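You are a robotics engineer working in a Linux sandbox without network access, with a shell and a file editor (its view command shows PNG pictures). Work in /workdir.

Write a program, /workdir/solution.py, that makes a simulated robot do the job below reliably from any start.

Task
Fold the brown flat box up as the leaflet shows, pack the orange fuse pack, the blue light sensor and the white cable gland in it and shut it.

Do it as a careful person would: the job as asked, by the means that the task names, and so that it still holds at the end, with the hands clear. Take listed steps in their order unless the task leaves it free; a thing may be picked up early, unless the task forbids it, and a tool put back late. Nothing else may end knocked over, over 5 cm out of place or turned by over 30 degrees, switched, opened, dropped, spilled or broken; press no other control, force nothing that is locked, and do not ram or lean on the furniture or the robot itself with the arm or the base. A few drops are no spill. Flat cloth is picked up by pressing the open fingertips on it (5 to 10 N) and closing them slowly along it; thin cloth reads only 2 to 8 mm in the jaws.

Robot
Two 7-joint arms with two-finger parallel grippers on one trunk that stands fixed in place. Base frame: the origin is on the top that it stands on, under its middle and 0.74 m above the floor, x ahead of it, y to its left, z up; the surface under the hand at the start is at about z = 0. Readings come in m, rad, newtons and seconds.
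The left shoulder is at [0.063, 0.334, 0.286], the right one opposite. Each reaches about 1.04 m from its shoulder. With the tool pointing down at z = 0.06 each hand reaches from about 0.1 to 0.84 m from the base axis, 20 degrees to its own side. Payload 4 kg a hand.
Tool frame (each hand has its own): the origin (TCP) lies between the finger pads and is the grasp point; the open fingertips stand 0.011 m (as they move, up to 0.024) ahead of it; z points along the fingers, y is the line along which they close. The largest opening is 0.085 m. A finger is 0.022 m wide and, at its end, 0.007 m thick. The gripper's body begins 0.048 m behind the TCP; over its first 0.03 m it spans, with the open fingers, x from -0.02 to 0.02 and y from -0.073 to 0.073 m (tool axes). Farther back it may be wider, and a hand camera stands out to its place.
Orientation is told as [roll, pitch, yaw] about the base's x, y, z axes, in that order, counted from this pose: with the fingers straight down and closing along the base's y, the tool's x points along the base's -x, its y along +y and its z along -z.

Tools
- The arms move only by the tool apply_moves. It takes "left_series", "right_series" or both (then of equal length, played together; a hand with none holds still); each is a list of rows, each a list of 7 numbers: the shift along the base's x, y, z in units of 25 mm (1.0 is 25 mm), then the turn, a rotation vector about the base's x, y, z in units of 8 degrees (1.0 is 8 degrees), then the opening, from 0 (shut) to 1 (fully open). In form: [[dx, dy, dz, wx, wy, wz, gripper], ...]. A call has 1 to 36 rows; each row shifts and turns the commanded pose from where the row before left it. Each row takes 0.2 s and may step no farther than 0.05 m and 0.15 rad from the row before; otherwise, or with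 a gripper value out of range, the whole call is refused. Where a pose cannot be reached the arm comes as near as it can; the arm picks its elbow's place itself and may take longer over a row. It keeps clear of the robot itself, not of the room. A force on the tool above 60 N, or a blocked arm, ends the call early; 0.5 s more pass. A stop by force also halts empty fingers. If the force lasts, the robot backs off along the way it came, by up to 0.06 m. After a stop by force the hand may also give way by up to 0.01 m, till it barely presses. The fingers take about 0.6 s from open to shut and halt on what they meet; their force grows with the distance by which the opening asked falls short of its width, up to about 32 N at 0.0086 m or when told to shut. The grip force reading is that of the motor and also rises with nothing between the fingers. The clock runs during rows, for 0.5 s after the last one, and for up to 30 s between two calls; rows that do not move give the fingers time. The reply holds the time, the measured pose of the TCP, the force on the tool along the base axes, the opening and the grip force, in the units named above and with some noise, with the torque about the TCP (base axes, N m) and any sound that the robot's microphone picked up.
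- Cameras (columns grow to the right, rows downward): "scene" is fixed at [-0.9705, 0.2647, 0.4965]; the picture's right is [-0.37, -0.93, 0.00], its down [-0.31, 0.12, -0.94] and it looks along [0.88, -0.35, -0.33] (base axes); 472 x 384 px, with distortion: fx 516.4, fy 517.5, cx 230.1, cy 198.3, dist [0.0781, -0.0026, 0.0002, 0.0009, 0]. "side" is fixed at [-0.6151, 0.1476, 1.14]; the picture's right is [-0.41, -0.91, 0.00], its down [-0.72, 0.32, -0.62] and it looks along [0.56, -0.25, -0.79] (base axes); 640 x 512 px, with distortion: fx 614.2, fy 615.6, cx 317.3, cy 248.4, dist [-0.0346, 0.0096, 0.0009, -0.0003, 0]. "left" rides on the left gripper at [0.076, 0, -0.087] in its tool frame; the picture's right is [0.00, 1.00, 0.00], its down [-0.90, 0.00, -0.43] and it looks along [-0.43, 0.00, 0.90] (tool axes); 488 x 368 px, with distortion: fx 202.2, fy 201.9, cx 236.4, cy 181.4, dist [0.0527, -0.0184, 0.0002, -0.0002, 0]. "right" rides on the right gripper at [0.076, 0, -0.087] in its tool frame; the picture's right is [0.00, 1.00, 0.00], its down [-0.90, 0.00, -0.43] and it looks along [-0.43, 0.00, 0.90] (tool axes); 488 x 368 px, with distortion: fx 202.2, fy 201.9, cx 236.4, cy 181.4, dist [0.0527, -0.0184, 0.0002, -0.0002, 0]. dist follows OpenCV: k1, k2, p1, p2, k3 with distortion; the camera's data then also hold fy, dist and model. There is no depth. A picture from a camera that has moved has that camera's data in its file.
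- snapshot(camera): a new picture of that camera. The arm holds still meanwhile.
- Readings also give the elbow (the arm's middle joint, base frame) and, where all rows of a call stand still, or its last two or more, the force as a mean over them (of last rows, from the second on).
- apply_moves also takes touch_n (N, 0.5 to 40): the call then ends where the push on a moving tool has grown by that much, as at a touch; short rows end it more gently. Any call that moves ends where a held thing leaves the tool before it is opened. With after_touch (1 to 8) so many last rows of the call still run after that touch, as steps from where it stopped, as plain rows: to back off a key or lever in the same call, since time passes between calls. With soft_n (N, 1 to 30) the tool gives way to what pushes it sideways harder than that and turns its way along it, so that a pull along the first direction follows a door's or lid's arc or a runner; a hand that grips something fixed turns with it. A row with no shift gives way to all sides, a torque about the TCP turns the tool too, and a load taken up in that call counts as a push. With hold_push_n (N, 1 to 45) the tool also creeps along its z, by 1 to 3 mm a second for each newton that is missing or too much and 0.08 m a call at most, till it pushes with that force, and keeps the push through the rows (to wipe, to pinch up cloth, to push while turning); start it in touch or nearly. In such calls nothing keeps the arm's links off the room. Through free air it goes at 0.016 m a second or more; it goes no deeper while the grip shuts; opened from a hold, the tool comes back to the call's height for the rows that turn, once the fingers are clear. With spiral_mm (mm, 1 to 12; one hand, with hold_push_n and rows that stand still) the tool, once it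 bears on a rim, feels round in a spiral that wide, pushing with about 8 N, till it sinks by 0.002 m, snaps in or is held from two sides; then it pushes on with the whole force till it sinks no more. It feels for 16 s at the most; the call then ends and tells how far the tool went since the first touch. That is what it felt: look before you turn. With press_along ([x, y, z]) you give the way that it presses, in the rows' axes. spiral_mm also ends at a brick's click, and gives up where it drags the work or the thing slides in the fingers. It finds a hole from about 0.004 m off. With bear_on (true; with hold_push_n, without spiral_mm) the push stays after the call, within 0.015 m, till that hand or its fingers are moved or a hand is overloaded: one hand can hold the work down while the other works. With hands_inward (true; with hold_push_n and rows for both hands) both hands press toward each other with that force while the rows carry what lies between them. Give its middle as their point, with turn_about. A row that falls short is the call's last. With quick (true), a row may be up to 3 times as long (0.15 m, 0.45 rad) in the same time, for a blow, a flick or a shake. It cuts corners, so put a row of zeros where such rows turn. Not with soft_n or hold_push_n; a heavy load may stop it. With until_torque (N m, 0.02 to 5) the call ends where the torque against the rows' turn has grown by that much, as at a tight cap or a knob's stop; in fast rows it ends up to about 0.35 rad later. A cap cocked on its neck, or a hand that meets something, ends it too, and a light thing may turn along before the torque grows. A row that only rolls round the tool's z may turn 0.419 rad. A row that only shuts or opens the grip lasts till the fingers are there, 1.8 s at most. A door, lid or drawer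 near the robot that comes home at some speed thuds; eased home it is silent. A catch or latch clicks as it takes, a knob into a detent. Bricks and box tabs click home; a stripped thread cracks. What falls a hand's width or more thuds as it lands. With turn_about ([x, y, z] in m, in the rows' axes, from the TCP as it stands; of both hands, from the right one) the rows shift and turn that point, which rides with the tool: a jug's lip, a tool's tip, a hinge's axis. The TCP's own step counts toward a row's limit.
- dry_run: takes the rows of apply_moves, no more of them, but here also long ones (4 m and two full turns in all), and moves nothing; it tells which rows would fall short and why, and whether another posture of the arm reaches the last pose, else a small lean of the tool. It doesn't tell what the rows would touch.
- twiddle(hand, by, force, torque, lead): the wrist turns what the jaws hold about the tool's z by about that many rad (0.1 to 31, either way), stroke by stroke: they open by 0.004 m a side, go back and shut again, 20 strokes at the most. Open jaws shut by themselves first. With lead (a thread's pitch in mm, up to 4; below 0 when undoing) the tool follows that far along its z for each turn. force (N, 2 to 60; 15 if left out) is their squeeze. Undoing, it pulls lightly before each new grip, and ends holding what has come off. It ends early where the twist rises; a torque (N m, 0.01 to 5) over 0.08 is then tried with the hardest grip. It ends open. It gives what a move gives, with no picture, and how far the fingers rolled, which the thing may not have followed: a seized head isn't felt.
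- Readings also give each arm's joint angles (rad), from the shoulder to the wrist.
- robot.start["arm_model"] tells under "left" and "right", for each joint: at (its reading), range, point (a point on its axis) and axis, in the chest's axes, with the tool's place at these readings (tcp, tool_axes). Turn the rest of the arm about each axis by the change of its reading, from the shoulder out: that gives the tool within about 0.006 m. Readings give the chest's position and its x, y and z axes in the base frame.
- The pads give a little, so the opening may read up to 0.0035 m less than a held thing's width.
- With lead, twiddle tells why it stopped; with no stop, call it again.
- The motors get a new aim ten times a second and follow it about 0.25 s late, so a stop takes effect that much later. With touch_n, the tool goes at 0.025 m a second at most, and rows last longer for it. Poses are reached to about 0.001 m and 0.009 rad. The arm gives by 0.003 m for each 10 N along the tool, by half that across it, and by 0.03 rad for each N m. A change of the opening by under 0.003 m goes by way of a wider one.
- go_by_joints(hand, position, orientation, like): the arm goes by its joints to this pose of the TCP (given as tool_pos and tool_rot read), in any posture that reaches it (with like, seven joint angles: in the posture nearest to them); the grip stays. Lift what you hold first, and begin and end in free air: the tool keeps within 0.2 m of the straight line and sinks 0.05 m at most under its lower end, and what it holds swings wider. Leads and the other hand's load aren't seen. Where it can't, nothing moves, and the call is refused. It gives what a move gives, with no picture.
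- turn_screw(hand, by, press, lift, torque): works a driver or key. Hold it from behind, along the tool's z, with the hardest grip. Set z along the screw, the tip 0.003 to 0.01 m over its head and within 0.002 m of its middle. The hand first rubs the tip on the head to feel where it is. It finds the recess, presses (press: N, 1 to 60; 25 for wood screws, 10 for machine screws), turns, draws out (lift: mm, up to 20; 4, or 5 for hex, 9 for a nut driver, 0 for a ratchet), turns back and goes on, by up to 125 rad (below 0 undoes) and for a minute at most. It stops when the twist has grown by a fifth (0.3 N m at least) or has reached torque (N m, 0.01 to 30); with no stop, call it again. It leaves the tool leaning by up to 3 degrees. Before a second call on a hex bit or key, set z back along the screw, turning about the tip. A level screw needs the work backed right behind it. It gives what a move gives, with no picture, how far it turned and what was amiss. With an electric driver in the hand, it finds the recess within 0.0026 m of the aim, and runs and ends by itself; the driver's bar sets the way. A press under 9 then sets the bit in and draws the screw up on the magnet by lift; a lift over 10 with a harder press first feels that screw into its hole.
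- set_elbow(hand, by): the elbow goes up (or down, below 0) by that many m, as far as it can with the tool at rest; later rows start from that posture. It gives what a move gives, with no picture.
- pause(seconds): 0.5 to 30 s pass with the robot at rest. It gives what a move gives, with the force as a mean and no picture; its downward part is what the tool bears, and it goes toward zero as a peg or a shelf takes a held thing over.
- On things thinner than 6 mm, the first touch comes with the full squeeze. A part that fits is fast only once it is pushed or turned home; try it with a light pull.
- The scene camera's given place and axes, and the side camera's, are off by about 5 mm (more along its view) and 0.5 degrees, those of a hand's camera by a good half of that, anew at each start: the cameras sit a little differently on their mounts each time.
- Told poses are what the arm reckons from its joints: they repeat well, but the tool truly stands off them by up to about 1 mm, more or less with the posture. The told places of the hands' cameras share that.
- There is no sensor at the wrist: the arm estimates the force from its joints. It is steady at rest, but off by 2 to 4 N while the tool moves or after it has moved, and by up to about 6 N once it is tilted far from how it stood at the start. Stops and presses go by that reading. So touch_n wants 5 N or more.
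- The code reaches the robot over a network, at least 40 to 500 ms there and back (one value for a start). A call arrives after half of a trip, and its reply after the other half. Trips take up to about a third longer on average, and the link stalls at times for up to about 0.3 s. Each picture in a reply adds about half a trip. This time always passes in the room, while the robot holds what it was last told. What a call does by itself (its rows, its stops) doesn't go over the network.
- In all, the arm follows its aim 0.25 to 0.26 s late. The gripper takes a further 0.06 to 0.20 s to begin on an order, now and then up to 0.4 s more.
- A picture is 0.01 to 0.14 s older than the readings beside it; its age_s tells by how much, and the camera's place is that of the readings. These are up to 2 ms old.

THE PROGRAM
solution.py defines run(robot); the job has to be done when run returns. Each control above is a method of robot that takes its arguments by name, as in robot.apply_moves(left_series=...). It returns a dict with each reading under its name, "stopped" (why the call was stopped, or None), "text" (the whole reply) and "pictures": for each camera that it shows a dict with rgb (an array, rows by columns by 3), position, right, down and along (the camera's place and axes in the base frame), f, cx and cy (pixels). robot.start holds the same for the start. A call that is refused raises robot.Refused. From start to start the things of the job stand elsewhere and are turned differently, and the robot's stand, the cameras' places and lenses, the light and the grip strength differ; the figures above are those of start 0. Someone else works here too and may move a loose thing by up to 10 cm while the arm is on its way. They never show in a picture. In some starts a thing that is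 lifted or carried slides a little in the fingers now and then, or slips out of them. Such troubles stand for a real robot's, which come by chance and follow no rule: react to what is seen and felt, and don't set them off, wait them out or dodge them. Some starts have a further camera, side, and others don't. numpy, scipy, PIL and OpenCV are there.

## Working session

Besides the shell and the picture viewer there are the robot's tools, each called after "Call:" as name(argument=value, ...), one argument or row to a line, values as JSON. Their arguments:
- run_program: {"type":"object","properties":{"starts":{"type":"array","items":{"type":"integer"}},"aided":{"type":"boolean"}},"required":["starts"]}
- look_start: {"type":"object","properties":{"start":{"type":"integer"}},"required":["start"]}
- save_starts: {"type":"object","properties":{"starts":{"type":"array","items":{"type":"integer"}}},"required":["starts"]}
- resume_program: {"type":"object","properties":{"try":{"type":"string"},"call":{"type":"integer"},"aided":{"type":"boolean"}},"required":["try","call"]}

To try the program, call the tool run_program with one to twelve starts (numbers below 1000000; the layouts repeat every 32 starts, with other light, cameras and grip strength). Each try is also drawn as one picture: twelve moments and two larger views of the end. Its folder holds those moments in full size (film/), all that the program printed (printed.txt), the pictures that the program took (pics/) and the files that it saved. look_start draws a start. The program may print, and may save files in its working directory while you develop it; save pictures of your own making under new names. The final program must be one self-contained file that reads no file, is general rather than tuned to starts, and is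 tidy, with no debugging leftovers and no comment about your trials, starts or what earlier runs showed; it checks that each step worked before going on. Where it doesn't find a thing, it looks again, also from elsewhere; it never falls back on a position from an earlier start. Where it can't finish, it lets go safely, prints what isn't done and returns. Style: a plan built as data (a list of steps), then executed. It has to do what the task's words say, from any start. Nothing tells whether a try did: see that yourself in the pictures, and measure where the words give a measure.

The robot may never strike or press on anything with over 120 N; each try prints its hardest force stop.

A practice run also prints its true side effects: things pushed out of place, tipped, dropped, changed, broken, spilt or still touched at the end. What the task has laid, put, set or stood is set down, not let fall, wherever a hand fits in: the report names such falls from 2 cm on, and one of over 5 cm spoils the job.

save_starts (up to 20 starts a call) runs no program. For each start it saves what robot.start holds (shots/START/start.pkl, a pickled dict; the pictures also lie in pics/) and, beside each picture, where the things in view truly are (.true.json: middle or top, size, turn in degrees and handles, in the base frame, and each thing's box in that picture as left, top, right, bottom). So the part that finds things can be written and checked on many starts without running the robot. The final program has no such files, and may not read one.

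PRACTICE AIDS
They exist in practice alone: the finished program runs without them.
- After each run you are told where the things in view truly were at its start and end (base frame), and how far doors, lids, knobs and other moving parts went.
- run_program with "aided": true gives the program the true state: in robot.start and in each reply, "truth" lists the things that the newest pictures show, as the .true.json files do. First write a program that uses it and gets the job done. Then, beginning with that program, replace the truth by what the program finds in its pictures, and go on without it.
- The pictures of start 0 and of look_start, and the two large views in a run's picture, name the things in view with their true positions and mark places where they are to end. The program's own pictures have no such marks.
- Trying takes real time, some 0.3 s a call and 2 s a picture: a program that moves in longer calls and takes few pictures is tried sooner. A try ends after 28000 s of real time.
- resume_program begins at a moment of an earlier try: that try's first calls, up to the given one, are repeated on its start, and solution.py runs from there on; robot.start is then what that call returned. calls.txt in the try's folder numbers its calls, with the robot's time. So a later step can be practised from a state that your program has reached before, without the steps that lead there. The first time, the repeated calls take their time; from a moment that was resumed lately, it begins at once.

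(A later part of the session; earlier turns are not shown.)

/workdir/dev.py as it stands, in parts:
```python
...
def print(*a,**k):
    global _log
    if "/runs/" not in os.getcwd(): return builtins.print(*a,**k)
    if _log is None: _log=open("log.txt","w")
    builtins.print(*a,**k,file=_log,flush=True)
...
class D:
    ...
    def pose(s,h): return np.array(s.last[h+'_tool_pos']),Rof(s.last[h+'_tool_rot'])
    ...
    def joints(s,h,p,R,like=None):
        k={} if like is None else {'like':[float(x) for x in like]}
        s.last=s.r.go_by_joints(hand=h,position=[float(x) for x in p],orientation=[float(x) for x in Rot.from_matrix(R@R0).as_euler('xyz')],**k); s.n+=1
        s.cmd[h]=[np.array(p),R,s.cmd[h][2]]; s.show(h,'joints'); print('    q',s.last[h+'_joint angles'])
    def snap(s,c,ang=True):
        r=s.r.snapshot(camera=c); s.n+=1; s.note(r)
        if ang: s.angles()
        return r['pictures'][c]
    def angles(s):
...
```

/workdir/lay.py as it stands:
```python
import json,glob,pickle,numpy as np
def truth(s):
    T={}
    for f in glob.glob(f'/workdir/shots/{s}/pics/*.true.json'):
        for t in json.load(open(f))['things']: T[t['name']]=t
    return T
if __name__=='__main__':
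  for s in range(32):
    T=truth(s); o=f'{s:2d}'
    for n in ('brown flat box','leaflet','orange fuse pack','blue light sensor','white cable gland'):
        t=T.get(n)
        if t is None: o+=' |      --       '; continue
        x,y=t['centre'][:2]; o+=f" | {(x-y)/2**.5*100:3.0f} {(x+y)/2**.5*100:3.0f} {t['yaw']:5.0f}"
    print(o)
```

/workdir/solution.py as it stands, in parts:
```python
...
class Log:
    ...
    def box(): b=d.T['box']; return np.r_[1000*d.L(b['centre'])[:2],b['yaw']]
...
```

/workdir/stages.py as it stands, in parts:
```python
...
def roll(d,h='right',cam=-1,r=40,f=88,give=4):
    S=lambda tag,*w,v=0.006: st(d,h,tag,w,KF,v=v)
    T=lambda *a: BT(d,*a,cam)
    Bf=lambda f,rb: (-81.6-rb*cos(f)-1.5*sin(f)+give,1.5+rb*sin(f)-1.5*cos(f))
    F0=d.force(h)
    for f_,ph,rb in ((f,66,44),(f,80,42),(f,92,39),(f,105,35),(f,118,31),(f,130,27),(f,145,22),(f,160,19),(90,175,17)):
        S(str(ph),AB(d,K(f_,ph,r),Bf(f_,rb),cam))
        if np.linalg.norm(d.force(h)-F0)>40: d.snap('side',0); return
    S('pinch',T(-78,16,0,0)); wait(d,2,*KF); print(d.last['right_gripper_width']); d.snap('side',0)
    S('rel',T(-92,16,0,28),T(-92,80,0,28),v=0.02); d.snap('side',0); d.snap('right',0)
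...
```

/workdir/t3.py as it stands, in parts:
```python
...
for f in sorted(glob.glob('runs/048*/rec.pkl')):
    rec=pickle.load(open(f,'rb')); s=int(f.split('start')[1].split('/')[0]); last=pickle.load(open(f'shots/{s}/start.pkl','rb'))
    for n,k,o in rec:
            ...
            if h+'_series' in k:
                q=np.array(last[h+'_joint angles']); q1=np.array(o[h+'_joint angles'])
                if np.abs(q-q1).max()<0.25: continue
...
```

View /workdir/pics/s.png

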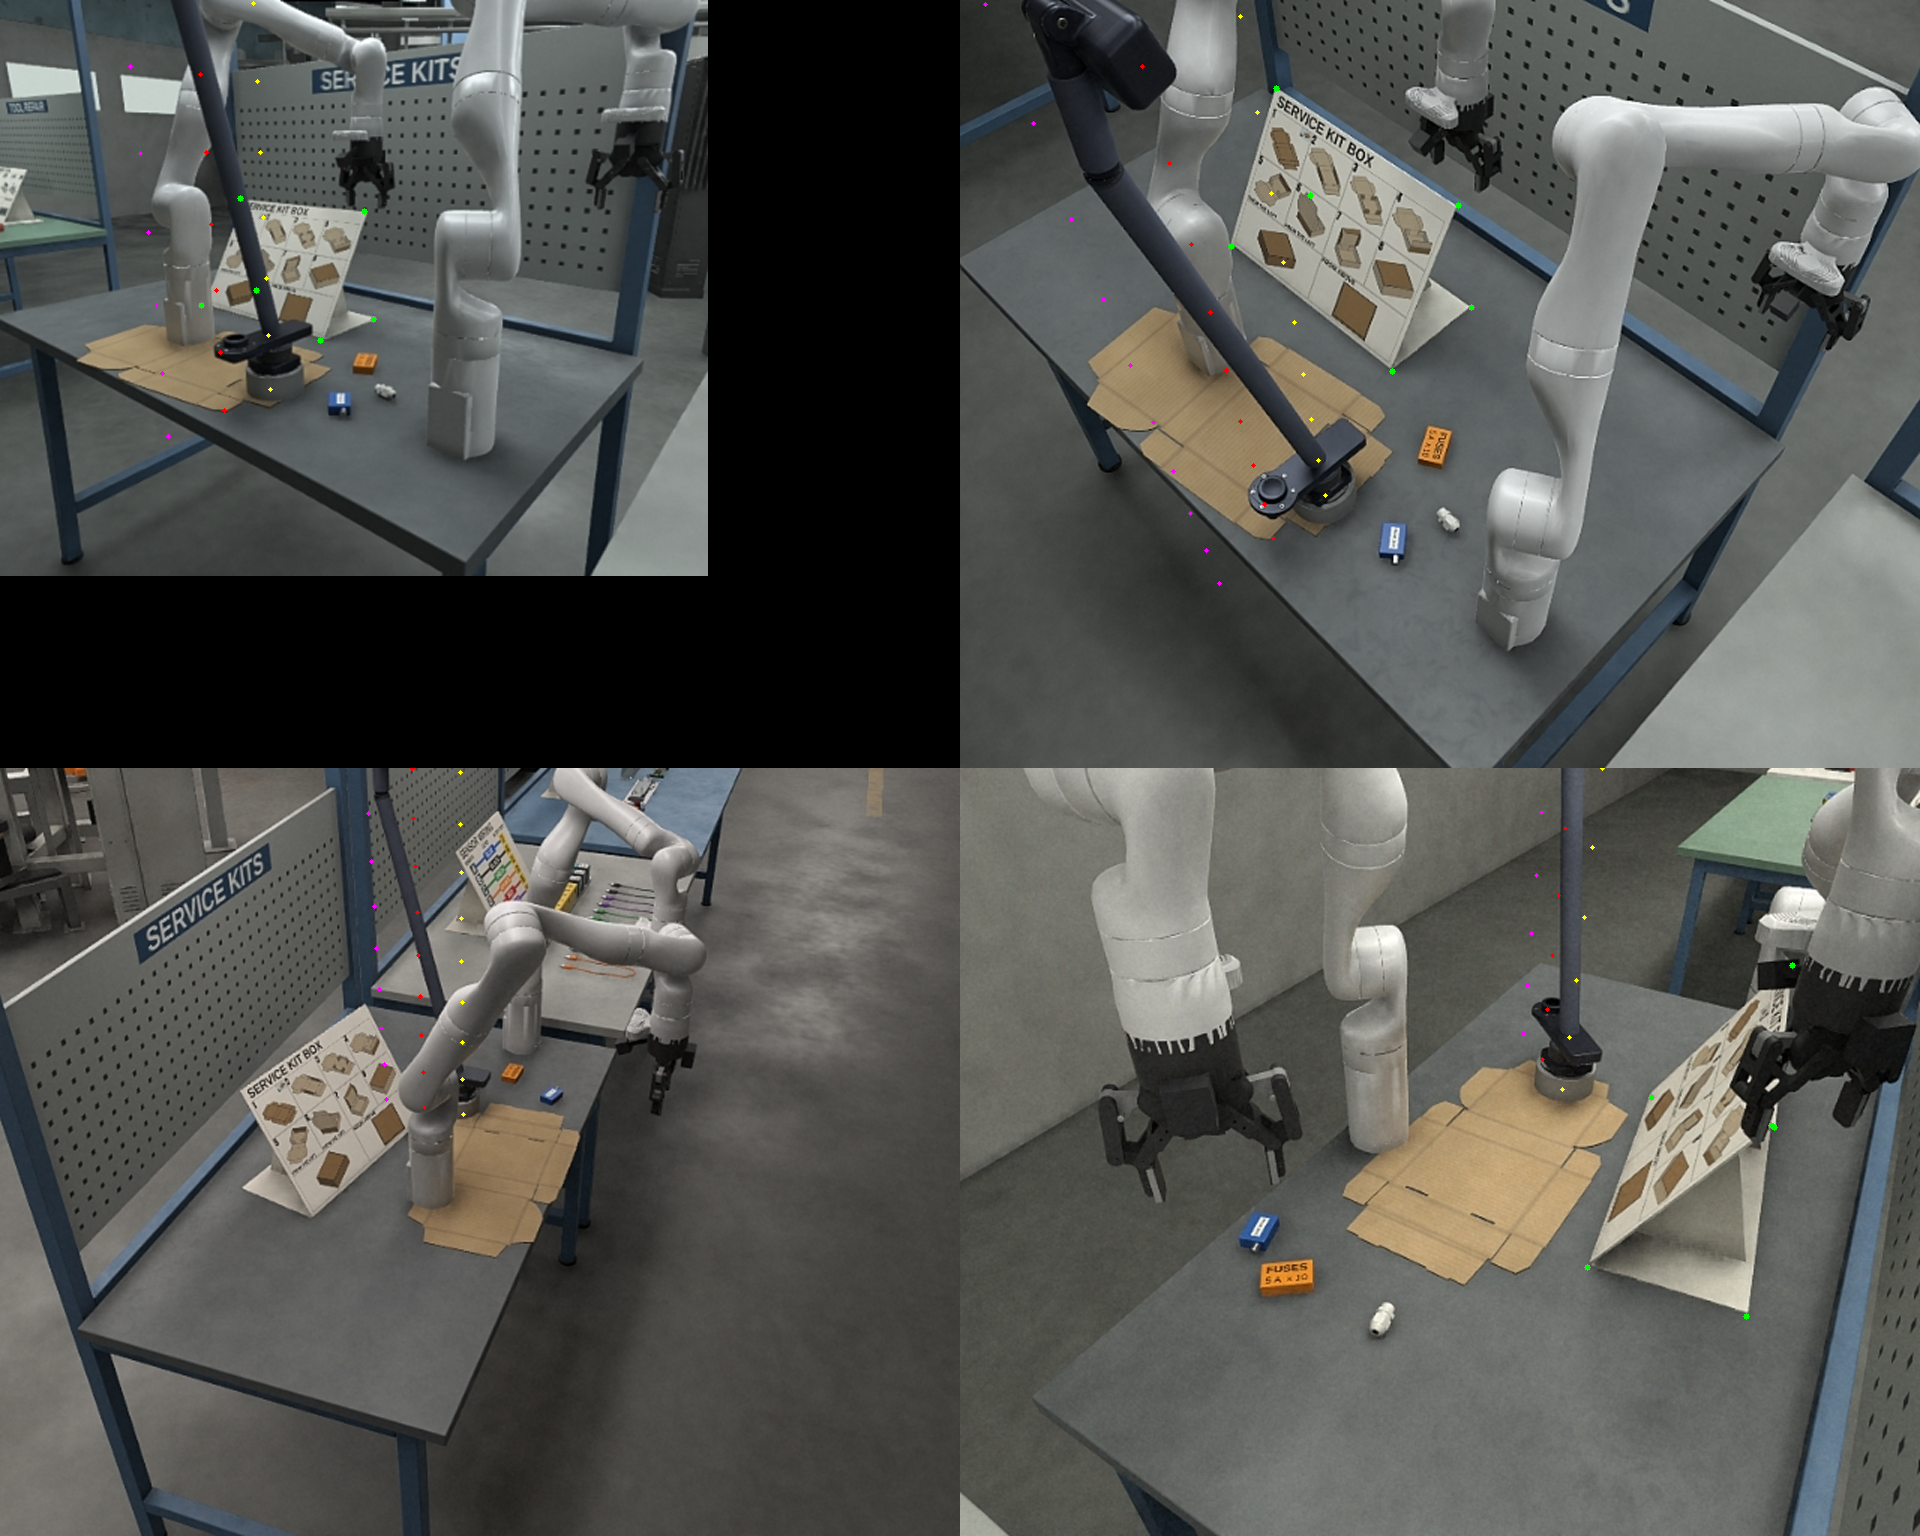

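```bash
mkdir -p /workdir/src; cd /workdir; cat > src/1_geometry.py <<'E'
"""Folds the flat box, packs the fuse pack, the light sensor and the cable gland into it and shuts it.

Lengths are in mm, angles in degrees, joint angles in rad. A "place" is (x, y, yaw) on the bench.
The box frame has its origin under the middle of the floor, the front wall at -y and the lid at +y.
The job is the list PLAN at the end of this file.
"""
import itertools
from dataclasses import dataclass, field
from typing import Callable, NamedTuple

import cv2
import numpy as np
from scipy.spatial.transform import Rotation

X, Y, Z = np.eye(3)


class Trouble(Exception):
    """A step could not be done as planned."""


# ---------------------------------------------------------------- geometry

def sin(angle):
    return np.sin(np.radians(angle))


def cos(angle):
    return np.cos(np.radians(angle))


def norm(v):
    return np.linalg.norm(v, axis=-1)


def unit(v):
    v = np.asarray(v, float)
    return v / np.maximum(norm(v), 1e-9)[..., None]


def wrap(angle):
    return (angle + 180) % 360 - 180


def grid(*axes):
    """All combinations of the values on the axes, one to a row."""
    return np.stack(np.meshgrid(*axes, indexing="ij"), -1).reshape(-1, len(axes)).astype(float)


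def turn(axis, angle):
    return cv2.Rodrigues(unit(axis) * np.radians(angle))[0]


def about(axis, rad):
    """Rotations about the y (1) or z (2) axis, for an array of angles."""
    i, j = (axis + 1) % 3, (axis + 2) % 3
    R = np.zeros(np.shape(rad) + (3, 3))
    R[..., axis, axis] = 1
    R[..., i, i] = R[..., j, j] = np.cos(rad)
    R[..., j, i] = np.sin(rad)
    R[..., i, j] = -R[..., j, i]
    return R


def spin(yaw):
    return about(2, np.radians(yaw))


def rotvec(R):
    return Rotation.from_matrix(R.reshape(-1, 3, 3)).as_rotvec().reshape(R.shape[:-1])


def to_world(place, points):
    """Points (n, 3) of a frame that stands at a place (3) or at many places (..., 3)."""
    place = np.asarray(place, float)
    return points @ spin(-place[..., 2]) + (place * [1, 1, 0])[..., None, :]


def to_local(place, points):
    place = np.asarray(place, float)
    return (points - place * [1, 1, 0]) @ spin(place[2])


def rim(corners, step):
    """Points along the edges of a closed polygon, each with its edge's direction."""
    points, ways = [], []
    for a, b in zip(corners, np.roll(corners, -1, 0)):
        n = max(1, int(norm(b - a) / step))
        points.append(a + np.outer((np.arange(n) + 0.5) / n, b - a))
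        ways.append(np.tile(unit(b - a), (n, 1)))
    return np.vstack(points), np.vstack(ways)


# ---------------------------------------------------------------- the things

CARD = 3.0
WALL_TOP = 54.0
BENCH_HALF = np.array([650.0, 360.0])
LEAFLET_FACE = np.array([[-210, -96.5, 0], [210, -96.5, 0], [210, 56, 265], [-210, 56, 265]])
LEAFLET = np.vstack([LEAFLET_FACE, [[-210, 96.5, 0], [210, 96.5, 0]]])
PARTS = {"orange fuse pack": (62, 38, 17), "blue light sensor": (62, 37, 18), "white cable gland": (38, 20, 23)}


class Panel:
    """A convex piece of the blank, hinged to its parent along its first edge."""

    def __init__(self, parent, outline):
        corners = np.c_[np.array(outline, float), np.full(len(outline), CARD / 2)]
        self.parent, self.corners = parent, corners
        winding = np.sign(np.cross(corners[1] - corners[0], corners[2] - corners[1])[2])
        edges = unit(np.roll(corners, -1, 0) - corners) * winding
        self.axis = edges[0]
        self.normals = np.vstack([np.cross(edges, Z), Z, -Z])
        self.offsets = np.r_[(self.normals[:-2] * corners).sum(1), CARD, 0]
        self.rim, ways = rim(corners, 7)
        self.outward = np.cross(ways * winding, Z)
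        self.on_hinge = np.abs((self.rim - corners[0]) @ self.normals[0]) < 0.1
        low, high = corners.min(0), corners.max(0)
        inner = grid(np.arange(low[0] + 11, high[0], 22), np.arange(low[1] + 11, high[1], 22), [CARD / 2])
        self.inner = inner[(inner @ self.normals.T < self.offsets).all(1)]


def blank():
    def strip(parent, half, start, end):
        return Panel(parent, [(-half, start), (half, start), (half, end), (-half, end)])

    panels = {
        "floor": strip(None, 96.5, -81.6, 81.6),
        "front wall": strip("floor", 98, -81.6, -132.6),
        "wall top": strip("front wall", 97, -132.6, -139.4),
        "inner wall": strip("wall top", 93, -139.4, -188.5),
        "back wall": strip("floor", 98, 81.6, 132.4),
        "lid": strip("back wall", 92.2, 132.4, 285.2),
        "flap": Panel("lid", [(-88, 285.2), (88, 285.2), (76, 329), (-76, 329)]),
    }
    wing = np.array([(92.2, 279), (92.2, 137), (108, 144), (121, 155), (131, 169), (136, 185), (136, 261)])
    ear = np.array([(99.5, 78.2), (146, 78.2), (146, 117.2), (136, 136.7), (99.5, 136.7)])
    side = np.array([(96.5, -78.2), (96.5, 78.2), (148, 78.2), (148, -78.2)])
    for name, sx in SIDES.items():
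        panels[f"{name} side"] = Panel("floor", side * [sx, 1])
        panels[f"{name} wing"] = Panel("lid", wing * [sx, 1])
        for end, sy in ENDS.items():
            panels[f"{name} {end} ear"] = Panel(f"{name} side", ear * [sx, sy])
    return panels


SIDES = {"left": -1, "right": 1}
ENDS = {"front": -1, "back": 1}
PANELS = blank()


def fold(angles, place=(0, 0, 0)):
    """For each panel the rotation and shift that take its flat points to where they are."""
    frames = {"floor": (spin(place[2]), np.array([place[0], place[1], 0.0]))}
    for name, panel in PANELS.items():
        if panel.parent:
            R, t = frames[panel.parent]
            if angles.get(name):
                Q = turn(panel.axis, angles[name])
                R, t = R @ Q, t + R @ (panel.corners[0] - Q @ panel.corners[0])
            frames[name] = R, t
    return frames


def card_points(angles, names=PANELS):
    """Points all over the named panels, in the box frame."""
    frames = fold(angles)
    return np.vstack([np.vstack([PANELS[n].rim[::2], PANELS[n].corners, PANELS[n].inner]) @ frames[n][0].T
                      + frames[n][1] for n in names])


def branch(name):
    """A panel and all that hang on it."""
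    return [name] + [n for child, panel in PANELS.items() if panel.parent == name for n in branch(child)]


def cast(origin, rays, frames, names=PANELS):
    """The number of the first panel that each ray meets (-1 for none) and how far away it is."""
    label, depth = np.full(len(rays), -1), np.full(len(rays), np.inf)
    for i, (name, panel) in enumerate(PANELS.items()):
        if name in names:
            R, t = frames[name]
            slope = (panel.normals @ R.T) @ rays.T
            slope[np.abs(slope) < 1e-9] = 1e-9
            reach = (panel.offsets - panel.normals @ R.T @ (origin - t))[:, None] / slope
            enter = np.where(slope < 0, reach, 0).max(0)
            hit = (enter < np.where(slope > 0, reach, np.inf).min(0)) & (enter < depth)
            label[hit], depth[hit] = i, enter[hit]
    return label, depth
E
cat > src/2_arms.py <<'E'


# ---------------------------------------------------------------- the arms

HANDS = ("left", "right")
OTHER = {"left": "right", "right": "left"}
UPPER_ARM, FOREARM, WRIST_TO_TCP = 420.8, 314.4, 309.5
SHOULDER = {"left": np.array([60, 330, 285.8]), "right": np.array([60, -330, 285.8])}
JOINT_SIGN = {"left": np.array([-1, 1, 1, 1, 1, 1, 1]), "right": np.array([1, 1, -1, 1, -1, 1, -1])}
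JOINT_LOW = np.array([-3.054, -2.199, -3.054, 0.035, -3.054, -2.042, -3.054])
JOINT_HIGH = np.array([3.054, 2.199, 3.054, 2.531, 3.054, 2.042, 3.054])
FLANGE = np.diag([-1.0, -1, 1])
TOOL_DOWN = np.diag([-1.0, 1, -1])
OPEN = 85.0
CAMERA_AT = np.array([76.0, 0, -87])
MAST = [((0, 0, 0), (0, 0, 40), 50), ((-85, 0, 90), (30, 0, 90), 36), ((0, 0, 100), (-190, 0, 820), 24),
        ((-190, -40, 860), (-190, 40, 860), 110)]
COLUMN = {hand: (SHOULDER[hand] * [1, 1, 0], SHOULDER[hand], 56) for hand in HANDS}


class Pose(NamedTuple):
    """Where the TCP is, the tool's axes, and the opening."""
    point: np.ndarray
    axes: np.ndarray
    opening: float

    def at(self, place):
        return Pose(to_world(place, self.point[None])[0], spin(place[2]) @ self.axes, self.opening)

    def shifted(self, by):
        return self._replace(point=self.point + by)


def tip_ahead(opening):
    """How far the fingertips stand ahead of the TCP."""
    return np.sqrt(57.5 ** 2 - (37 - (OPEN - opening) / 2) ** 2) - 33


def tip_at(point, axes, opening=0.0, offset=(0, 0, 0)):
    """The pose that puts the middle of the fingertips, or a tool point that far from it, at a point."""
    return Pose(np.asarray(point, float) - axes @ (offset + Z * tip_ahead(opening)), axes, float(opening))


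def tip_of(pose, offset=(0, 0, 0)):
    return pose.point + pose.axes @ (offset + Z * tip_ahead(pose.opening))


def facing(camera):
    """Tool axes with the fingers straight down and the camera on the given side."""
    camera = unit(camera)
    return np.array([camera, np.cross(-Z, camera), -Z]).T


def lean(toward, angle):
    """The rotation that tips an upright hand's wrist toward a level direction."""
    return turn(np.cross(Z, toward), angle)


def hand_balls(opening):
    """Balls (x, y, z, radius) in the tool frame that hold the hand; the first four are the pads."""
    half, tip = opening / 2, tip_ahead(opening)
    fingers = [(half + 2, tip - 9, 10), (half + 3, tip - 26, 11), (half * 0.8 + 14, tip - 48, 16),
               (half * 0.45 + 28, -40, 17), (half * 0.2 + 44, -60, 19), (28, -66, 22)]
    balls = [(0, side * y, z, r) for y, z, r in fingers for side in (-1, 1)]
    balls += [(0, 0, -62, 20), (0, 0, -108, 42), (0, 0, -145, 43), (84, 0, -100, 25), (56, 0, -108, 18),
              (-40, 0, -102, 23), (62, -25, -165, 25), (62, 25, -165, 25), (0, 0, -195, 45), (0, 0, -250, 47)]
    return np.array(balls, float)


def links(hand, q):
    """Elbow, wrist, TCP, tool axes and the joints' axes for joint angles (..., 7)."""
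    angles = q * JOINT_SIGN[hand]
    R, axes, ahead = np.eye(3), [], []
    for i in range(7):
        R = R @ about(2 - i % 2, angles[..., i])
        axes.append(R[..., 2 - i % 2] * JOINT_SIGN[hand][i])
        ahead.append(R[..., 2])
    elbow = SHOULDER[hand] + UPPER_ARM * ahead[1]
    wrist = elbow + FOREARM * ahead[3]
    return elbow, wrist, wrist + WRIST_TO_TCP * ahead[5], R @ FLANGE, np.stack(axes, -2)


def elbow_for(hand, wrist, swing):
    """The elbow for a wrist point, swung by so many degrees from its highest place."""
    reach = np.clip(norm(wrist - SHOULDER[hand]), 110, UPPER_ARM + FOREARM - 0.01)[..., None]
    way = unit(wrist - SHOULDER[hand])
    along = (UPPER_ARM ** 2 - FOREARM ** 2 + reach ** 2) / (2 * reach)
    up = unit(Z - way * way[..., 2:])
    swing = np.asarray(swing, float)[..., None]
    out = cos(swing) * up + sin(swing) * np.cross(way, up)
    return SHOULDER[hand] + along * way + np.sqrt(np.maximum(UPPER_ARM ** 2 - along ** 2, 0)) * out


def postures(hand, pose, swings=np.arange(-75, 76, 15)):
    """Joint angles that reach a pose, for each swing of the elbow and both ways of the wrist."""
    wrist = pose.point - WRIST_TO_TCP * pose.axes[:, 2]
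    swing, flip = grid(swings, (1, -1)).T
    elbow = elbow_for(hand, wrist, swing)
    upper, fore = unit(elbow - SHOULDER[hand]), unit(wrist - elbow)

    def aim(v, sign=1):
        return np.arctan2(sign * v[:, 1], sign * v[:, 0]), sign * np.arccos(np.clip(v[:, 2], -1, 1))

    t1, t2 = aim(upper)
    R = about(2, t1) @ about(1, t2)
    t3, t4 = aim(np.einsum("nji,nj->ni", R, fore))
    rest = np.swapaxes(R @ about(2, t3) @ about(1, t4), 1, 2) @ pose.axes @ FLANGE
    t5, t6 = aim(rest[..., 2], flip)
    t7 = np.arctan2(flip * rest[:, 2, 1], -flip * rest[:, 2, 0])
    return np.stack([t1, t2, t3, t4, t5, t6, t7], -1) * JOINT_SIGN[hand]


def arm_balls(hand, elbow, wrist):
    """Balls along the upper arm and the forearm."""
    upper = SHOULDER[hand] + (elbow - SHOULDER[hand])[..., None, :] * np.linspace(0.2, 1, 5)[:, None]
    fore = elbow[..., None, :] + (wrist - elbow)[..., None, :] * np.linspace(0.25, 1, 4)[:, None]
    return np.concatenate([upper, fore], -2), np.array([54, 48, 46, 54, 60, 50, 44, 48, 54.0])


def body_balls(hand, q, opening):
    """Centres (..., n, 3) and radii of the balls that hold the hand and the arm."""
    elbow, wrist, tcp, axes, _ = links(hand, q)
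    balls = hand_balls(opening)
    centres, radii = arm_balls(hand, elbow, wrist)
    palm = tcp[..., None, :] + balls[:, :3] @ np.swapaxes(axes, -1, -2)
    return np.concatenate([palm, centres], -2), np.r_[balls[:, 3], radii]
E
cat > src/3_vision.py <<'E'


# ---------------------------------------------------------------- seeing

class Camera:
    """What is learnt about one camera: its colour cast and how it really sits on its mount."""

    def __init__(self, name, picture):
        self.on_hand = name in HANDS
        self.mount = np.zeros(6)
        self.mount_doubt = np.repeat([3.0, 0.3] if self.on_hand else [6.0, 0.5], 3)
        rgb = picture["rgb"] + 4.0
        warmth, bright = np.log(rgb[..., 0] / rgb[..., 2]), rgb.mean(2)
        self.cast = np.median(warmth[(bright > 50) & (bright < 200) & (np.abs(warmth) < 0.27)])


class View:
    """A picture with its geometry, its colours and the places in it that the robot may cover."""

    def __init__(self, camera, picture, robot_balls):
        self.camera = camera
        self.told = 1000 * np.array(picture["position"]), np.array([picture[k] for k in ("right", "down", "along")])
        self.focal = np.array([picture["f"], picture.get("fy", picture["f"])])
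        self.centre = np.array([picture["cx"], picture["cy"]])
        self.dist = np.array(picture.get("dist", np.zeros(5)), float)
        self.rgb = picture["rgb"].astype(np.float32) + 4
        soft = cv2.GaussianBlur(self.rgb, (0, 0), 0.7)
        self.warmth = np.log(soft[..., 0] / soft[..., 2]) - np.float32(camera.cast)
        self.shade = np.log(soft.mean(2))
        self.robot = self.mask(*robot_balls)
        self.clear = (~self.robot).astype(np.float32)
        brown = np.clip((self.warmth - 0.24) / 0.1, -1, 1) * ((self.warmth < 0.95) & (soft[..., 0] > 24))
        self.card = np.where(self.robot, 0, brown).astype(np.float32)

    def frame(self):
        origin, axes = self.told
        mount = self.camera.mount
        return origin + mount[:3] @ axes, cv2.Rodrigues(np.radians(mount[3:]))[0] @ axes

    def project(self, points):
        """Pixels of points; those behind the camera come out far off the picture."""
        origin, axes = self.frame()
        seen = (points - origin) @ axes.T
        x, y = np.moveaxis(seen[..., :2] / np.maximum(seen[..., 2:], 1e-3), -1, 0)
        k1, k2, p1, p2, k3 = self.dist
        r2 = np.minimum(x * x + y * y, 3)
        gain = 1 + r2 * (k1 + r2 * (k2 + r2 * k3))
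        bent = np.stack([x * gain + p2 * r2 + 2 * x * (p1 * y + p2 * x) * (r2 < 3),
                         y * gain + p1 * r2 + 2 * y * (p1 * y + p2 * x) * (r2 < 3)], -1)
        return np.clip(np.where(seen[..., 2:] > 1e-3, bent * self.focal + self.centre, -9000), -9000, 9000)

    def rays(self, pixels):
        flat = ((pixels - self.centre) / self.focal).reshape(-1, 1, 2)
        xy = cv2.undistortPoints(flat, np.eye(3), self.dist)[:, 0]
        return unit(np.c_[xy, np.ones(len(xy))]) @ self.frame()[1]

    def on_level(self, pixels, height):
        """Where pixels' rays meet a level plane."""
        origin, rays = self.frame()[0], self.rays(pixels)
        return origin + rays * (height - origin[2]) / np.minimum(rays[:, 2:], -1e-6)

    def read(self, image, pixels):
        """Values of an image at pixels (..., 2), zero outside it."""
        flat = pixels.reshape(-1, 2).astype(np.float32)
        rows = np.pad(flat, ((0, -len(flat) % 1024), (0, 0))).reshape(-1, 1024, 2)
        values = cv2.remap(image, rows, None, cv2.INTER_LINEAR).reshape(-1, *image.shape[2:])
        return values[:len(flat)].reshape(pixels.shape[:-1] + image.shape[2:])

    def hull(self, points):
        """The pixels that a convex body covers."""
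        origin, axes = self.frame()
        points = np.vstack([points, *[np.linspace(a, b, 9) for a, b in itertools.combinations(points, 2)]])
        points = points[(points - origin) @ axes[2] > 10]
        image = np.zeros(self.shade.shape, np.uint8)
        if len(points) > 2:
            cv2.fillConvexPoly(image, cv2.convexHull(self.project(points).astype(np.int32)), 1)
        return image > 0

    def mask(self, centres, radii):
        """The pixels that balls cover."""
        origin, axes = self.frame()
        image = np.zeros(self.shade.shape, np.uint8)
        ring = np.radians(np.arange(0, 360, 30))[:, None]
        for centre, radius in zip(centres, radii):
            way, far = unit(centre - origin), norm(centre - origin)
            if far > 1.3 * radius and way @ axes[2] > 0.3:
                across = unit(np.cross(way, axes[0] + 0.01))
                edge = np.cos(ring) * across + np.sin(ring) * np.cross(way, across)
                points = centre + edge * radius / np.sqrt(1 - (radius / far) ** 2)
                cv2.fillConvexPoly(image, cv2.convexHull(self.project(points).astype(np.int32)), 1)
        return image > 0

    def ignore_leaflet(self, place):
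        """The drawings on the leaflet are as brown as the box."""
        self.leaflet = self.hull(to_world(place, (LEAFLET - [0, 0, 130]) * 1.06 + [0, 0, 130]))
        self.card[self.leaflet] = np.minimum(self.card[self.leaflet], 0)


def climb(score, start, steps, rounds=4):
    """Pattern search round a place for the highest score, with ever smaller steps."""
    moves = grid(*[np.arange(-2, 3)] * 3) * steps
    for k in range(rounds):
        tried = start + moves / 2 ** k
        values = score(tried)
        start = tried[np.argmax(values)]
    return start, values.max()


def find_blank(views):
    """The place of the flat blank, by matching its shape with the brown that lies on the bench."""
    cell, half = 6.0, 1080
    axis = np.arange(-half, half + 1, cell)
    ground = grid(axis, axis, [CARD]).reshape(len(axis), len(axis), 3)
    brown = sum(view.read(view.card, view.project(ground)) for view in views).clip(-1, 1)
    shape = np.zeros((121, 121), np.uint8)
    for panel in PANELS.values():
        cv2.fillConvexPoly(shape, np.round(panel.corners[:, 1::-1] / cell + 60).astype(np.int32), 1)
    shape = cv2.morphologyEx(shape, cv2.MORPH_CLOSE, np.ones((3, 3)))
    pattern = (2.0 * shape - cv2.dilate(shape, np.ones((11, 11)))).astype(np.float32)
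    best = (-np.inf,)
    for yaw in np.arange(0, 360, 4.0):
        turned = cv2.warpAffine(pattern, cv2.getRotationMatrix2D((60, 60), yaw, 1), pattern.shape)
        _, value, _, (j, i) = cv2.minMaxLoc(cv2.filter2D(brown, -1, turned, borderType=cv2.BORDER_CONSTANT))
        best = max(best, (value / np.abs(pattern).sum(), axis[i], axis[j], wrap(yaw)))
    return np.array(best[1:]) if best[0] > 0.3 else None


def find_leaflet(views, box):
    """The place of the leaflet's stand, by its bright face against what is round it."""
    middle = LEAFLET_FACE.mean(0)
    edge, ways = rim(LEAFLET_FACE, 45)
    out = np.cross(ways, unit(np.cross(*np.diff(LEAFLET_FACE[:3], axis=0))))
    inner = middle + (edge - middle) * np.resize([0.35, 0.7, 0.88], len(edge))[:, None]
    papers = []
    for view in views:
        level = np.median(view.shade[(view.shade > np.log(50)) & (np.abs(view.warmth) < 0.2)])
        paper = np.maximum(np.clip((view.shade - level - 0.28) / 0.1, -1, 1), view.card) * view.clear
        for name in PANELS:
            paper[view.hull(to_world(box, PANELS[name].corners))] = -0.5
        papers.append(cv2.GaussianBlur(paper.astype(np.float32), (0, 0), 2))

    def fronts(view, places):
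        return ((view.frame()[0][:2] - places[:, :2]) * spin(places[:, 2])[:, :2, 1]).sum(1) < 0.5 * view.frame()[0][2]

    def filled(places):
        probes = to_world(places, np.vstack([inner, edge + 35 * out]))
        weights = np.repeat([1, -0.7], len(edge)) / len(edge)
        return sum(view.read(paper, view.project(probes)) @ weights * fronts(view, places)
                   for view, paper in zip(views, papers) if not view.camera.on_hand)

    def outlined(places):
        total = 0
        for view in views:
            a, b = (view.project(to_world(places, edge + k * out)) for k in (-5, 7))
            step = np.clip(view.read(view.shade, a) - view.read(view.shade, b), -0.4, 0.4)
            total = total + (step * view.read(view.clear, a) * view.read(view.clear, b)).mean(1) * fronts(view, places)
        return total + 0.2 * filled(places)

    spots = grid(np.arange(-720, 721, 40), np.arange(-720, 721, 40)) + box[:2]
    spots = spots[(norm(spots - box[:2]) > 220) & (norm(spots - box[:2]) < 720)]
    away = np.degrees(np.arctan2(*(spots - box[:2]).T[::-1])) - 90
    places = np.vstack([np.c_[spots, away + offset] for offset in np.arange(-72, 73, 12)])
    starts = [climb(filled, place, [15, 15, 5], 2)[0] for place in places[np.argsort(-filled(places))[:6]]]
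    place, value = max((climb(outlined, start, [8, 8, 2.5]) for start in starts), key=lambda found: found[1])
    return place if value > 0.15 else None


def find_bench(views, leaflet, standing):
    """The place of the bench top, from its edges; its back, with the pegboard, lies behind the leaflet."""
    def contrast(yaw, axis, offsets, span):
        line = grid(offsets, span, [0])[:, [axis, 1 - axis, 2]].reshape(len(offsets), -1, 3) @ spin(-yaw)
        total = 0
        for view in views:
            a, b = (view.project(line + k * spin(yaw)[:, axis]) for k in (-6, 6))
            usable = (view.clear * ~view.leaflet * (view.card < 0)).astype(np.float32)
            step = np.clip(view.read(view.shade, a) - view.read(view.shade, b), -0.2, 0.2)
            total = total + (step * (np.minimum(view.read(usable, a), view.read(usable, b)) > 0.99)).mean(1)
        return total

    def middle(yaw, axis, span):
        on = to_local((0, 0, yaw), standing)[:, axis]
        half = BENCH_HALF[axis]
        offsets = np.arange(on.max() - half - 10, on.min() + half + 11, 4.0)
        if not len(offsets):
            return -np.inf, 0
        value = contrast(yaw, axis, offsets + half, span) - contrast(yaw, axis, offsets - half, span)
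        return value.max(), offsets[np.argmax(value)]

    def across(yaw):
        on = to_local((0, 0, yaw), standing)[:, 0]
        return (*middle(yaw, 1, np.linspace(on.min() - 80, on.max() + 250, 60)), yaw)

    yaw = max(across(leaflet[2] + k) for k in np.arange(-30, 31, 1.5))[2]
    _, y, yaw = max(across(yaw + k) for k in np.arange(-1, 1.1, 0.5))
    value, x = middle(yaw, 0, np.linspace(y - 330, y + 330, 50))
    return np.r_[spin(yaw)[:2, :2] @ [x, y], yaw] if np.isfinite(value) else None


def outline_matches(view, frames, reach):
    """Points on the box's outline against the background, and where the picture shows that outline."""
    origin = view.frame()[0]
    rows = []
    for i, (name, panel) in enumerate(PANELS.items()):
        R, t = frames[name]
        points = panel.rim @ R.T + t
        pixels = view.project(points)
        along = unit(view.project(points + np.cross(panel.outward, Z) @ R.T) - pixels)
        normal = along[:, ::-1] * [1, -1]
        normal *= np.sign(((view.project(points + panel.outward @ R.T) - pixels) * normal).sum(1))[:, None]
        face = np.sign(((view.project(points + R[:, 2]) - pixels) * normal).sum(1))
        flat = panel.rim + np.outer(face, Z) * CARD / 2
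        rows.append(np.c_[np.full(len(flat), i), flat, view.project(flat @ R.T + t), normal, panel.on_hinge])
    rows = np.vstack(rows)
    rows = rows[view.read(view.clear, rows[:, 4:6]) > 0.99]
    for k in (2, 5):
        if len(rows):
            rows = rows[cast(origin, view.rays(rows[:, 4:6] + k * rows[:, 6:8]), frames)[0] < 0]
    if not len(rows):
        return rows, 0
    shifts = np.arange(-reach - 3, reach + 4)
    profile = view.read(view.card, rows[:, None, 4:6] + shifts[:, None] * rows[:, None, 6:8])
    drop = (profile[:, :-6] + profile[:, 1:-5] - profile[:, 5:-1] - profile[:, 6:]) / 4
    best = np.argmax(drop - 0.01 * np.abs(shifts[3:-3]), 1)
    known = (np.abs(profile) > 0).mean(1) > 0.9
    found = drop[np.arange(len(rows)), best] > 0.7
    rows, shift = rows[found], shifts[3:-3][best[found]].astype(float)
    for _ in range(2 * bool(len(rows))):
        line = rows[:, None, 4:6] + (shift[:, None] + np.linspace(-2.5, 2.5, 11))[..., None] * rows[:, None, 6:8]
        colours = view.read(view.rgb, line)
        contrast = colours[:, :1] - colours[:, -1:]
        share = ((colours - colours[:, -1:]) * contrast).sum(2) / ((contrast ** 2).sum(2) + 1)
        shift += np.clip(0.5 * share.clip(0, 1).sum(1) - 2.75, -1.5, 1.5)
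    rows[:, 4:6] += shift[:, None] * rows[:, 6:8]
    return rows, (known | found).sum()


class Fit(NamedTuple):
    """The box as the pictures show it, how much of its outline was found, and the place's doubt in mm."""
    place: np.ndarray
    angles: dict
    share: float
    doubt: float


def fit_box(views, place, angles, loose=(), calibrate=False):
    """Fits the box's place, its loose hinges and, if asked, the cameras' mounts to its outline."""
    cameras = list({id(view.camera): view.camera for view in views}.values()) if calibrate else []
    prior = np.r_[place, [angles[name] for name in loose], np.zeros(6 * len(cameras))]
    doubt = np.concatenate([[40, 40, 15], np.full(len(loose), 5.0), *[camera.mount_doubt for camera in cameras]])
    state = np.concatenate([prior[:3 + len(loose)], *[camera.mount for camera in cameras]])

    def apply(values):
        for camera, mount in zip(cameras, values[3 + len(loose):].reshape(-1, 6)):
            camera.mount = mount
        return fold({**angles, **dict(zip(loose, values[3:]))}, values[:3])

    def misses(values, matches):
        frames = apply(values).values()
        R, t = (np.array(column) for column in zip(*frames))
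        out = []
        for view, (rows, _) in zip(views, matches):
            i = rows[:, 0].astype(int)
            pixels = view.project(np.einsum("nij,nj->ni", R[i], rows[:, 1:4]) + t[i])
            out.append(((pixels - rows[:, 4:6]) * rows[:, 6:8]).sum(1))
        return np.concatenate(out)

    for reach, slack in ((12, 5), (9, 3), (6, 1.5), (4, 1), (3, 0.8)):
        matches = [outline_matches(view, apply(state), reach) for view in views]
        trust = np.concatenate([np.where(rows[:, 8] > 0, 0.3, 1) * (1 if view.camera.on_hand else 0.15)
                                for view, (rows, _) in zip(views, matches)]) / 4
        miss = misses(state, matches)
        slope = np.array([misses(state + step, matches) - miss for step in 0.01 * np.eye(len(state))]).T / 0.01
        move = np.zeros(len(state))
        for _ in range(3):
            weight = trust / (1 + ((miss + slope @ move) / slack) ** 2)
            stiffness = slope.T @ (weight[:, None] * slope) + np.diag(doubt ** -2.0)
            move = np.linalg.solve(stiffness, (prior - state) / doubt ** 2 - slope.T @ (weight * miss))
        state = state + move
    share = (np.abs(misses(state, matches)) < 2).sum() / max(20, sum(count for _, count in matches))
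    spread = np.sqrt(np.diag(np.linalg.inv(stiffness))[:3]) * [1, 1, 3]
    return Fit(state[:3], {**angles, **dict(zip(loose, state[3:]))}, share, spread.max())


def seek_box(views, place, angles):
    """The likeliest place of the box within a good hand's width of where it was."""
    frames, inside = fold(angles), card_points(angles)[::3]
    around = grid(np.arange(-200, 201, 16), np.arange(-240, 381, 16), [0])
    near = norm(around[:, None, :2] - inside[None, :, :2]).min(1)
    around = around[near < 60]
    probes = []
    for view in views:
        origin = to_local(place, view.frame()[0])
        bare = around[cast(origin, unit(around - origin), frames)[0] < 0][::2]
        weights = np.r_[np.full(len(inside), 1 / len(inside)), np.full(len(bare), -1 / max(1, len(bare)))]
        probes.append((np.vstack([inside, bare]), weights))

    def score(places):
        return sum(view.read(view.card, view.project(to_world(places, points))) @ weights
                   for view, (points, weights) in zip(views, probes))

    places = place + grid(np.arange(-120, 121, 20), np.arange(-120, 121, 20), np.arange(-30, 31, 10))
    return climb(score, places[np.argmax(score(places))], [8, 8, 4], 3)[0]


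def measure_hinge(views, place, angles, name, tried):
    """The angle of one hinge, out of those tried, that best explains the outline and the shading."""
    moving = branch(name)
    still = [n for n in PANELS if n not in moving]
    swept = to_world(place, np.vstack([card_points({**angles, name: a}, moving) for a in tried[::3]]))
    cost = np.zeros(len(tried))
    for view in views:
        corners = view.project(swept)
        low = np.maximum(corners.min(0) - 12, 0)
        high = np.minimum(corners.max(0) + 12, view.shade.shape[::-1])
        step = max(1.0, np.sqrt(np.prod(np.maximum(high - low, 0)) / 6000))
        pixels = grid(np.arange(low[0], high[0], step), np.arange(low[1], high[1], step))
        if len(pixels):
            pixels = pixels[np.abs(view.read(view.card, pixels)) > 0.5]
        if not len(pixels):
            continue
        origin, rays = view.frame()[0], view.rays(pixels)
        brown, shade = view.read(view.card, pixels) > 0, view.read(view.shade, pixels)
        behind, far = cast(origin, rays, fold(angles, place), still)
        for k, angle in enumerate(tried):
            label, depth = cast(origin, rays, fold({**angles, name: angle}, place), moving)
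            label = np.where(depth < far, label, behind)
            both = brown & (label >= 0)
            mean = np.bincount(label[both], shade[both], len(PANELS)) / np.maximum(
                np.bincount(label[both], None, len(PANELS)), 1)
            uneven = np.minimum(((shade[both] - mean[label[both]]) / 0.35) ** 2, 1).sum()
            cost[k] += ((brown != (label >= 0)).sum() + 0.7 * uneven) * step ** 2
    return tried[np.argmin(cost)], cost
E
cat > build <<'E'
#!/bin/bash
cd /workdir; cat src/[0-9]*.py > main.py
E
chmod +x build; ./build
cat > tv.py <<'E'
import sys,time,pickle,json
from main import *
from lay import truth
np.set_printoptions(precision=1,suppress=True,linewidth=200)
def balls(d):
    b=[body_balls(h,np.array(d[h+'_joint angles']),1000*d[h+'_gripper_width']) for h in HANDS]
    for a,c,r in MAST+list(COLUMN.values()):
        n=int(norm(np.subtract(c,a))/r*1.2)+2; b.append((np.linspace(a,c,n),np.full(n,r)))
    return np.vstack([x[0] for x in b]),np.concatenate([x[1] for x in b])+4
def load(s,cams=('scene','left','right')):
    d=pickle.load(open(f'shots/{s}/start.pkl','rb'))
    return [View(Camera(c,d['pictures'][c]),d['pictures'][c],balls(d)) for c in cams]
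def pl(t): return np.array([1000*t['centre'][0],1000*t['centre'][1],t['yaw']])
def df(a,b): e=a-b; e[2]=wrap(e[2]); return e
if __name__=='__main__':
  for s in range(32):
    V=load(s); T=truth(s); t0=time.time()
    b=find_blank(V); t1=time.time(); l=find_leaflet(V,b); t2=time.time()
    for v in V: v.ignore_leaflet(l)
    f=fit_box(V,b,{},calibrate=True); t3=time.time()
    st=np.vstack([to_world(l,LEAFLET),SHOULDER['left'],SHOULDER['right'],f.place]); be=find_bench(V,l,st); t4=time.time()
    print(s,df(b,pl(T['brown flat box'])),df(f.place,pl(T['brown flat box'])),round(f.share,2),round(f.doubt,1),'leaf',df(l,pl(T['leaflet'])) if 'leaflet' in T else ('?',l),'bench',-to_local(be,np.zeros(3))[:2] if be is not None else None,be[2].round(1),np.diff([t0,t1,t2,t3,t4]))
E
python3 tv.py
```

```text
0 [-22.  18.   0.] [0.1 2.6 0.7] 0.98 5.0 leaf [-5.   2.5 -0.3] bench [201.9 104.7] -44.8 [0.5 0.2 0.1 0.2]
1 [-7. -2.  2.] [-0.9  1.4 -0.2] 0.98 2.7 leaf [ 4.5 -1.5 -0.7] bench [393.  104.3] -44.2 [0.5 0.2 0.1 0.2]
2 [ 4.  1. -1.] [ 0.3 -1.5 -0.4] 0.85 2.5 leaf [4.5 1.5 0.9] bench [404.4 107.4] -45.1 [0.5 0.2 0.1 0.3]
3 [-2. 13. -2.] [-1.4  2.4  0.4] 0.97 2.6 leaf [-21.   58.   -0.1] bench [300.4 111.7] -44.6 [0.5 0.2 0.2 0.2]
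4 [-6. -3. -3.] [-2.  -4.3 -0.6] 0.98 2.8 leaf [-9.5 22.  -0.4] bench [401.3  97.6] -44.4 [0.5 0.3 0.1 0.2]
5 [  8. -11.   0.] [14.4  4.2  0. ] 0.91 13.7 leaf [ 8.   0.5 -1.4] bench [-197.8  205.1] -89.9 [0.5 0.2 0.1 0.3]
6 [ 3. -8.  0.] [-1.8 -1.4  0.2] 0.94 2.6 leaf [-2.  -1.5 -0.1] bench [432.4 113.5] -45.1 [0.5 0.2 0.1 0.2]
7 [-3.  9.  1.] [-2.7 -0.6 -0. ] 0.97 2.8 leaf [ 7.  18.  -4.3] bench [397.9 103.5] -44.8 [0.5 0.2 0.2 0.3]
8 [ 0.  5. -2.] [-2.9 -2.7 -0.3] 0.98 4.1 leaf ('?', array([-207. , -232.5, -283.3])) bench [-262.2   64.5] -269.8 [0.5 0.2 0.1 0.3]
9 [ 4. 10.  0.] [-1.8  2.5 -0.5] 0.93 3.0 leaf [ 3.  69.   1.6] bench [297.1  86.4] -42.9 [0.5 0.2 0.1 0.2]
10 [-6. -8.  0.] [-0.1 -3.7 -0.2] 0.95 2.8 leaf [-5.5 -2.5  1. ] bench [401.3 102.5] -45.0 [0.5 0.2 0.1 0.3]
11 [-1. -2.  0.] [-3.7 -0.  -0.3] 0.97 2.7 leaf [-1.   7.  -0.2] bench [391.7 105.3] -44.7 [0.5 0.2 0.1 0.2]
12 [-1.  1. -1.] [-2.7 -3.4 -0.1] 0.98 2.8 leaf [ 4.5 10.5  0.1] bench [400.9 101.6] -44.4 [0.5 0.2 0.1 0.3]
13 [  7. -10.   0.] [-2.1  1.1 -0.4] 0.95 3.2 leaf [ 0.5 -2.   1.1] bench [197.4 103.9] -45.4 [0.5 0.2 0.1 0.2]
14 [-1.  3. -3.] [-0.2 -3.  -0. ] 0.98 2.6 leaf [ 8.5 29.   2.3] bench [403.2 105.6] -44.7 [0.5 0.2 0.1 0.2]
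15 [-1.  5. -1.] [-1.5  1.1  0.6] 0.92 2.7 leaf [-6.   6.5 -1.2] bench [427.5 118.9] -45.2 [0.5 0.2 0.2 0.3]
16 [-4.  1. -1.] [ 1.1 -1.3  0.2] 0.96 2.7 leaf [-9.5 16.   0.4] bench [425.2  99.8] -44.1 [0.6 0.2 0.1 0.2]
17 [-1.  3.  0.] [-0.8 -2.8 -0.3] 0.86 2.7 leaf [ 0.  42.5  3.2] bench [425.4 102.8] -44.2 [0.5 0.2 0.1 0.2]
18 [-3.  3. -2.] [-0.7 -1.6  0.2] 0.98 2.8 leaf [-3.   0.  -0.3] bench [398.3 109.8] -44.8 [0.5 0.2 0.2 0.2]
19 [-6. -2.  1.] [-2.  -1.8 -0.1] 0.97 2.7 leaf [-2.5  1.5 -0.6] bench [305.7  82.3] -42.6 [0.6 0.3 0.2 0.3]
20 [ 3.  1. -2.] [ 0.3 -4.5  0.7] 0.97 2.6 leaf [ 4.  -3.  -0.9] bench [400.4  98. ] -44.4 [0.5 0.2 0.1 0.2]
21 [-10.   3.   1.] [-4.8  2.6  0.4] 0.9 3.8 leaf ('?', array([-212. ,   83. ,   49.5])) bench [-125.    73.8] 77.0 [0.5 0.2 0.2 0.3]
22 [ 4. -1. -1.] [-0.3  0.6 -0.4] 0.94 3.6 leaf ('?', array([-235.5, -144. ,   87.9])) bench [-196.9    6.8] 88.9 [0.5 0.2 0.1 0.3]
23 [-2.  0.  1.] [-2.2  0.9 -0.3] 0.95 2.6 leaf [1.  0.5 0.2] bench [389.1 110.1] -45.3 [0.5 0.2 0.1 0.2]
24 [-1.  1.  0.] [ 0.2 -2.2  0.7] 0.97 2.6 leaf [-4.5  4.   0.6] bench [398.3  99. ] -43.9 [0.5 0.2 0.2 0.2]
25 [ 0. -2. -1.] [ 0.1 -1.4  0.3] 0.98 2.5 leaf [ 8.5 33.5  6. ] bench [435.9 100. ] -44.0 [0.5 0.2 0.2 0.2]
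26 [ 5. -7.  0.] [ 0.  -3.2 -0.1] 0.98 3.4 leaf [ 2.5  8.5 -0.3] bench [403.4 102.4] -44.8 [0.5 0.2 0.1 0.2]
27 [-9.  8. -3.] [-0.4 -2.3  0.1] 0.96 2.5 leaf [15.5  7.5 -3.2] bench [397.7 110.7] -45.2 [0.5 0.2 0.1 0.3]
28 [-6.  5.  1.] [1.7 1.9 0.3] 0.94 3.1 leaf [-1.   9.  -1.6] bench [404.5 108.2] -44.6 [0.5 0.3 0.1 0.2]
29 [-2.  2.  1.] [-1.6  1.  -0.5] 0.97 2.5 leaf [-4.  12.5  2.4] bench [295.9 111.9] -45.1 [0.5 0.2 0.1 0.2]
30 [ -3. -14.   2.] [ 0.2 -1.7  0.6] 0.96 2.6 leaf [-11.  -29.5  -2.2] bench [303.5 108.8] -45.2 [0.5 0.2 0.1 0.3]
31 [ 2. -4.  1.] [-1.2 -2.6  0.2] 0.95 2.6 leaf ('?', array([-205.5,  -49. ,   86.1])) bench [-161.6  -39.7] 89.6 [0.5 0.2 0.1 0.2]
```

```bash
cd /workdir
cat > t4.py <<'E'
from tv import *
ims=[]
for s in (3,9,17,21):
    V=load(s); b=find_blank(V); l=find_leaflet(V,b); T=truth(s)
    for v in V:
        im=np.ascontiguousarray((v.rgb-4).astype(np.uint8)[...,::-1]); im[v.robot]=im[v.robot]*0.6+[0,0,60]
        for p,c in ((l,(0,255,255)),)+(((pl(T['leaflet']),(0,255,0)),) if 'leaflet' in T else ()):
            for u in v.project(to_world(p,rim(LEAFLET_FACE,15)[0])): cv2.circle(im,tuple(u.astype(int)),1,c,-1)
        ims.append(cv2.resize(im,(488,368)))
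cv2.imwrite('pics/s.png',np.vstack([np.hstack(ims[3*i:3*i+3]) for i in range(4)]))
E
python3 t4.py
```

```text
(no output)
```

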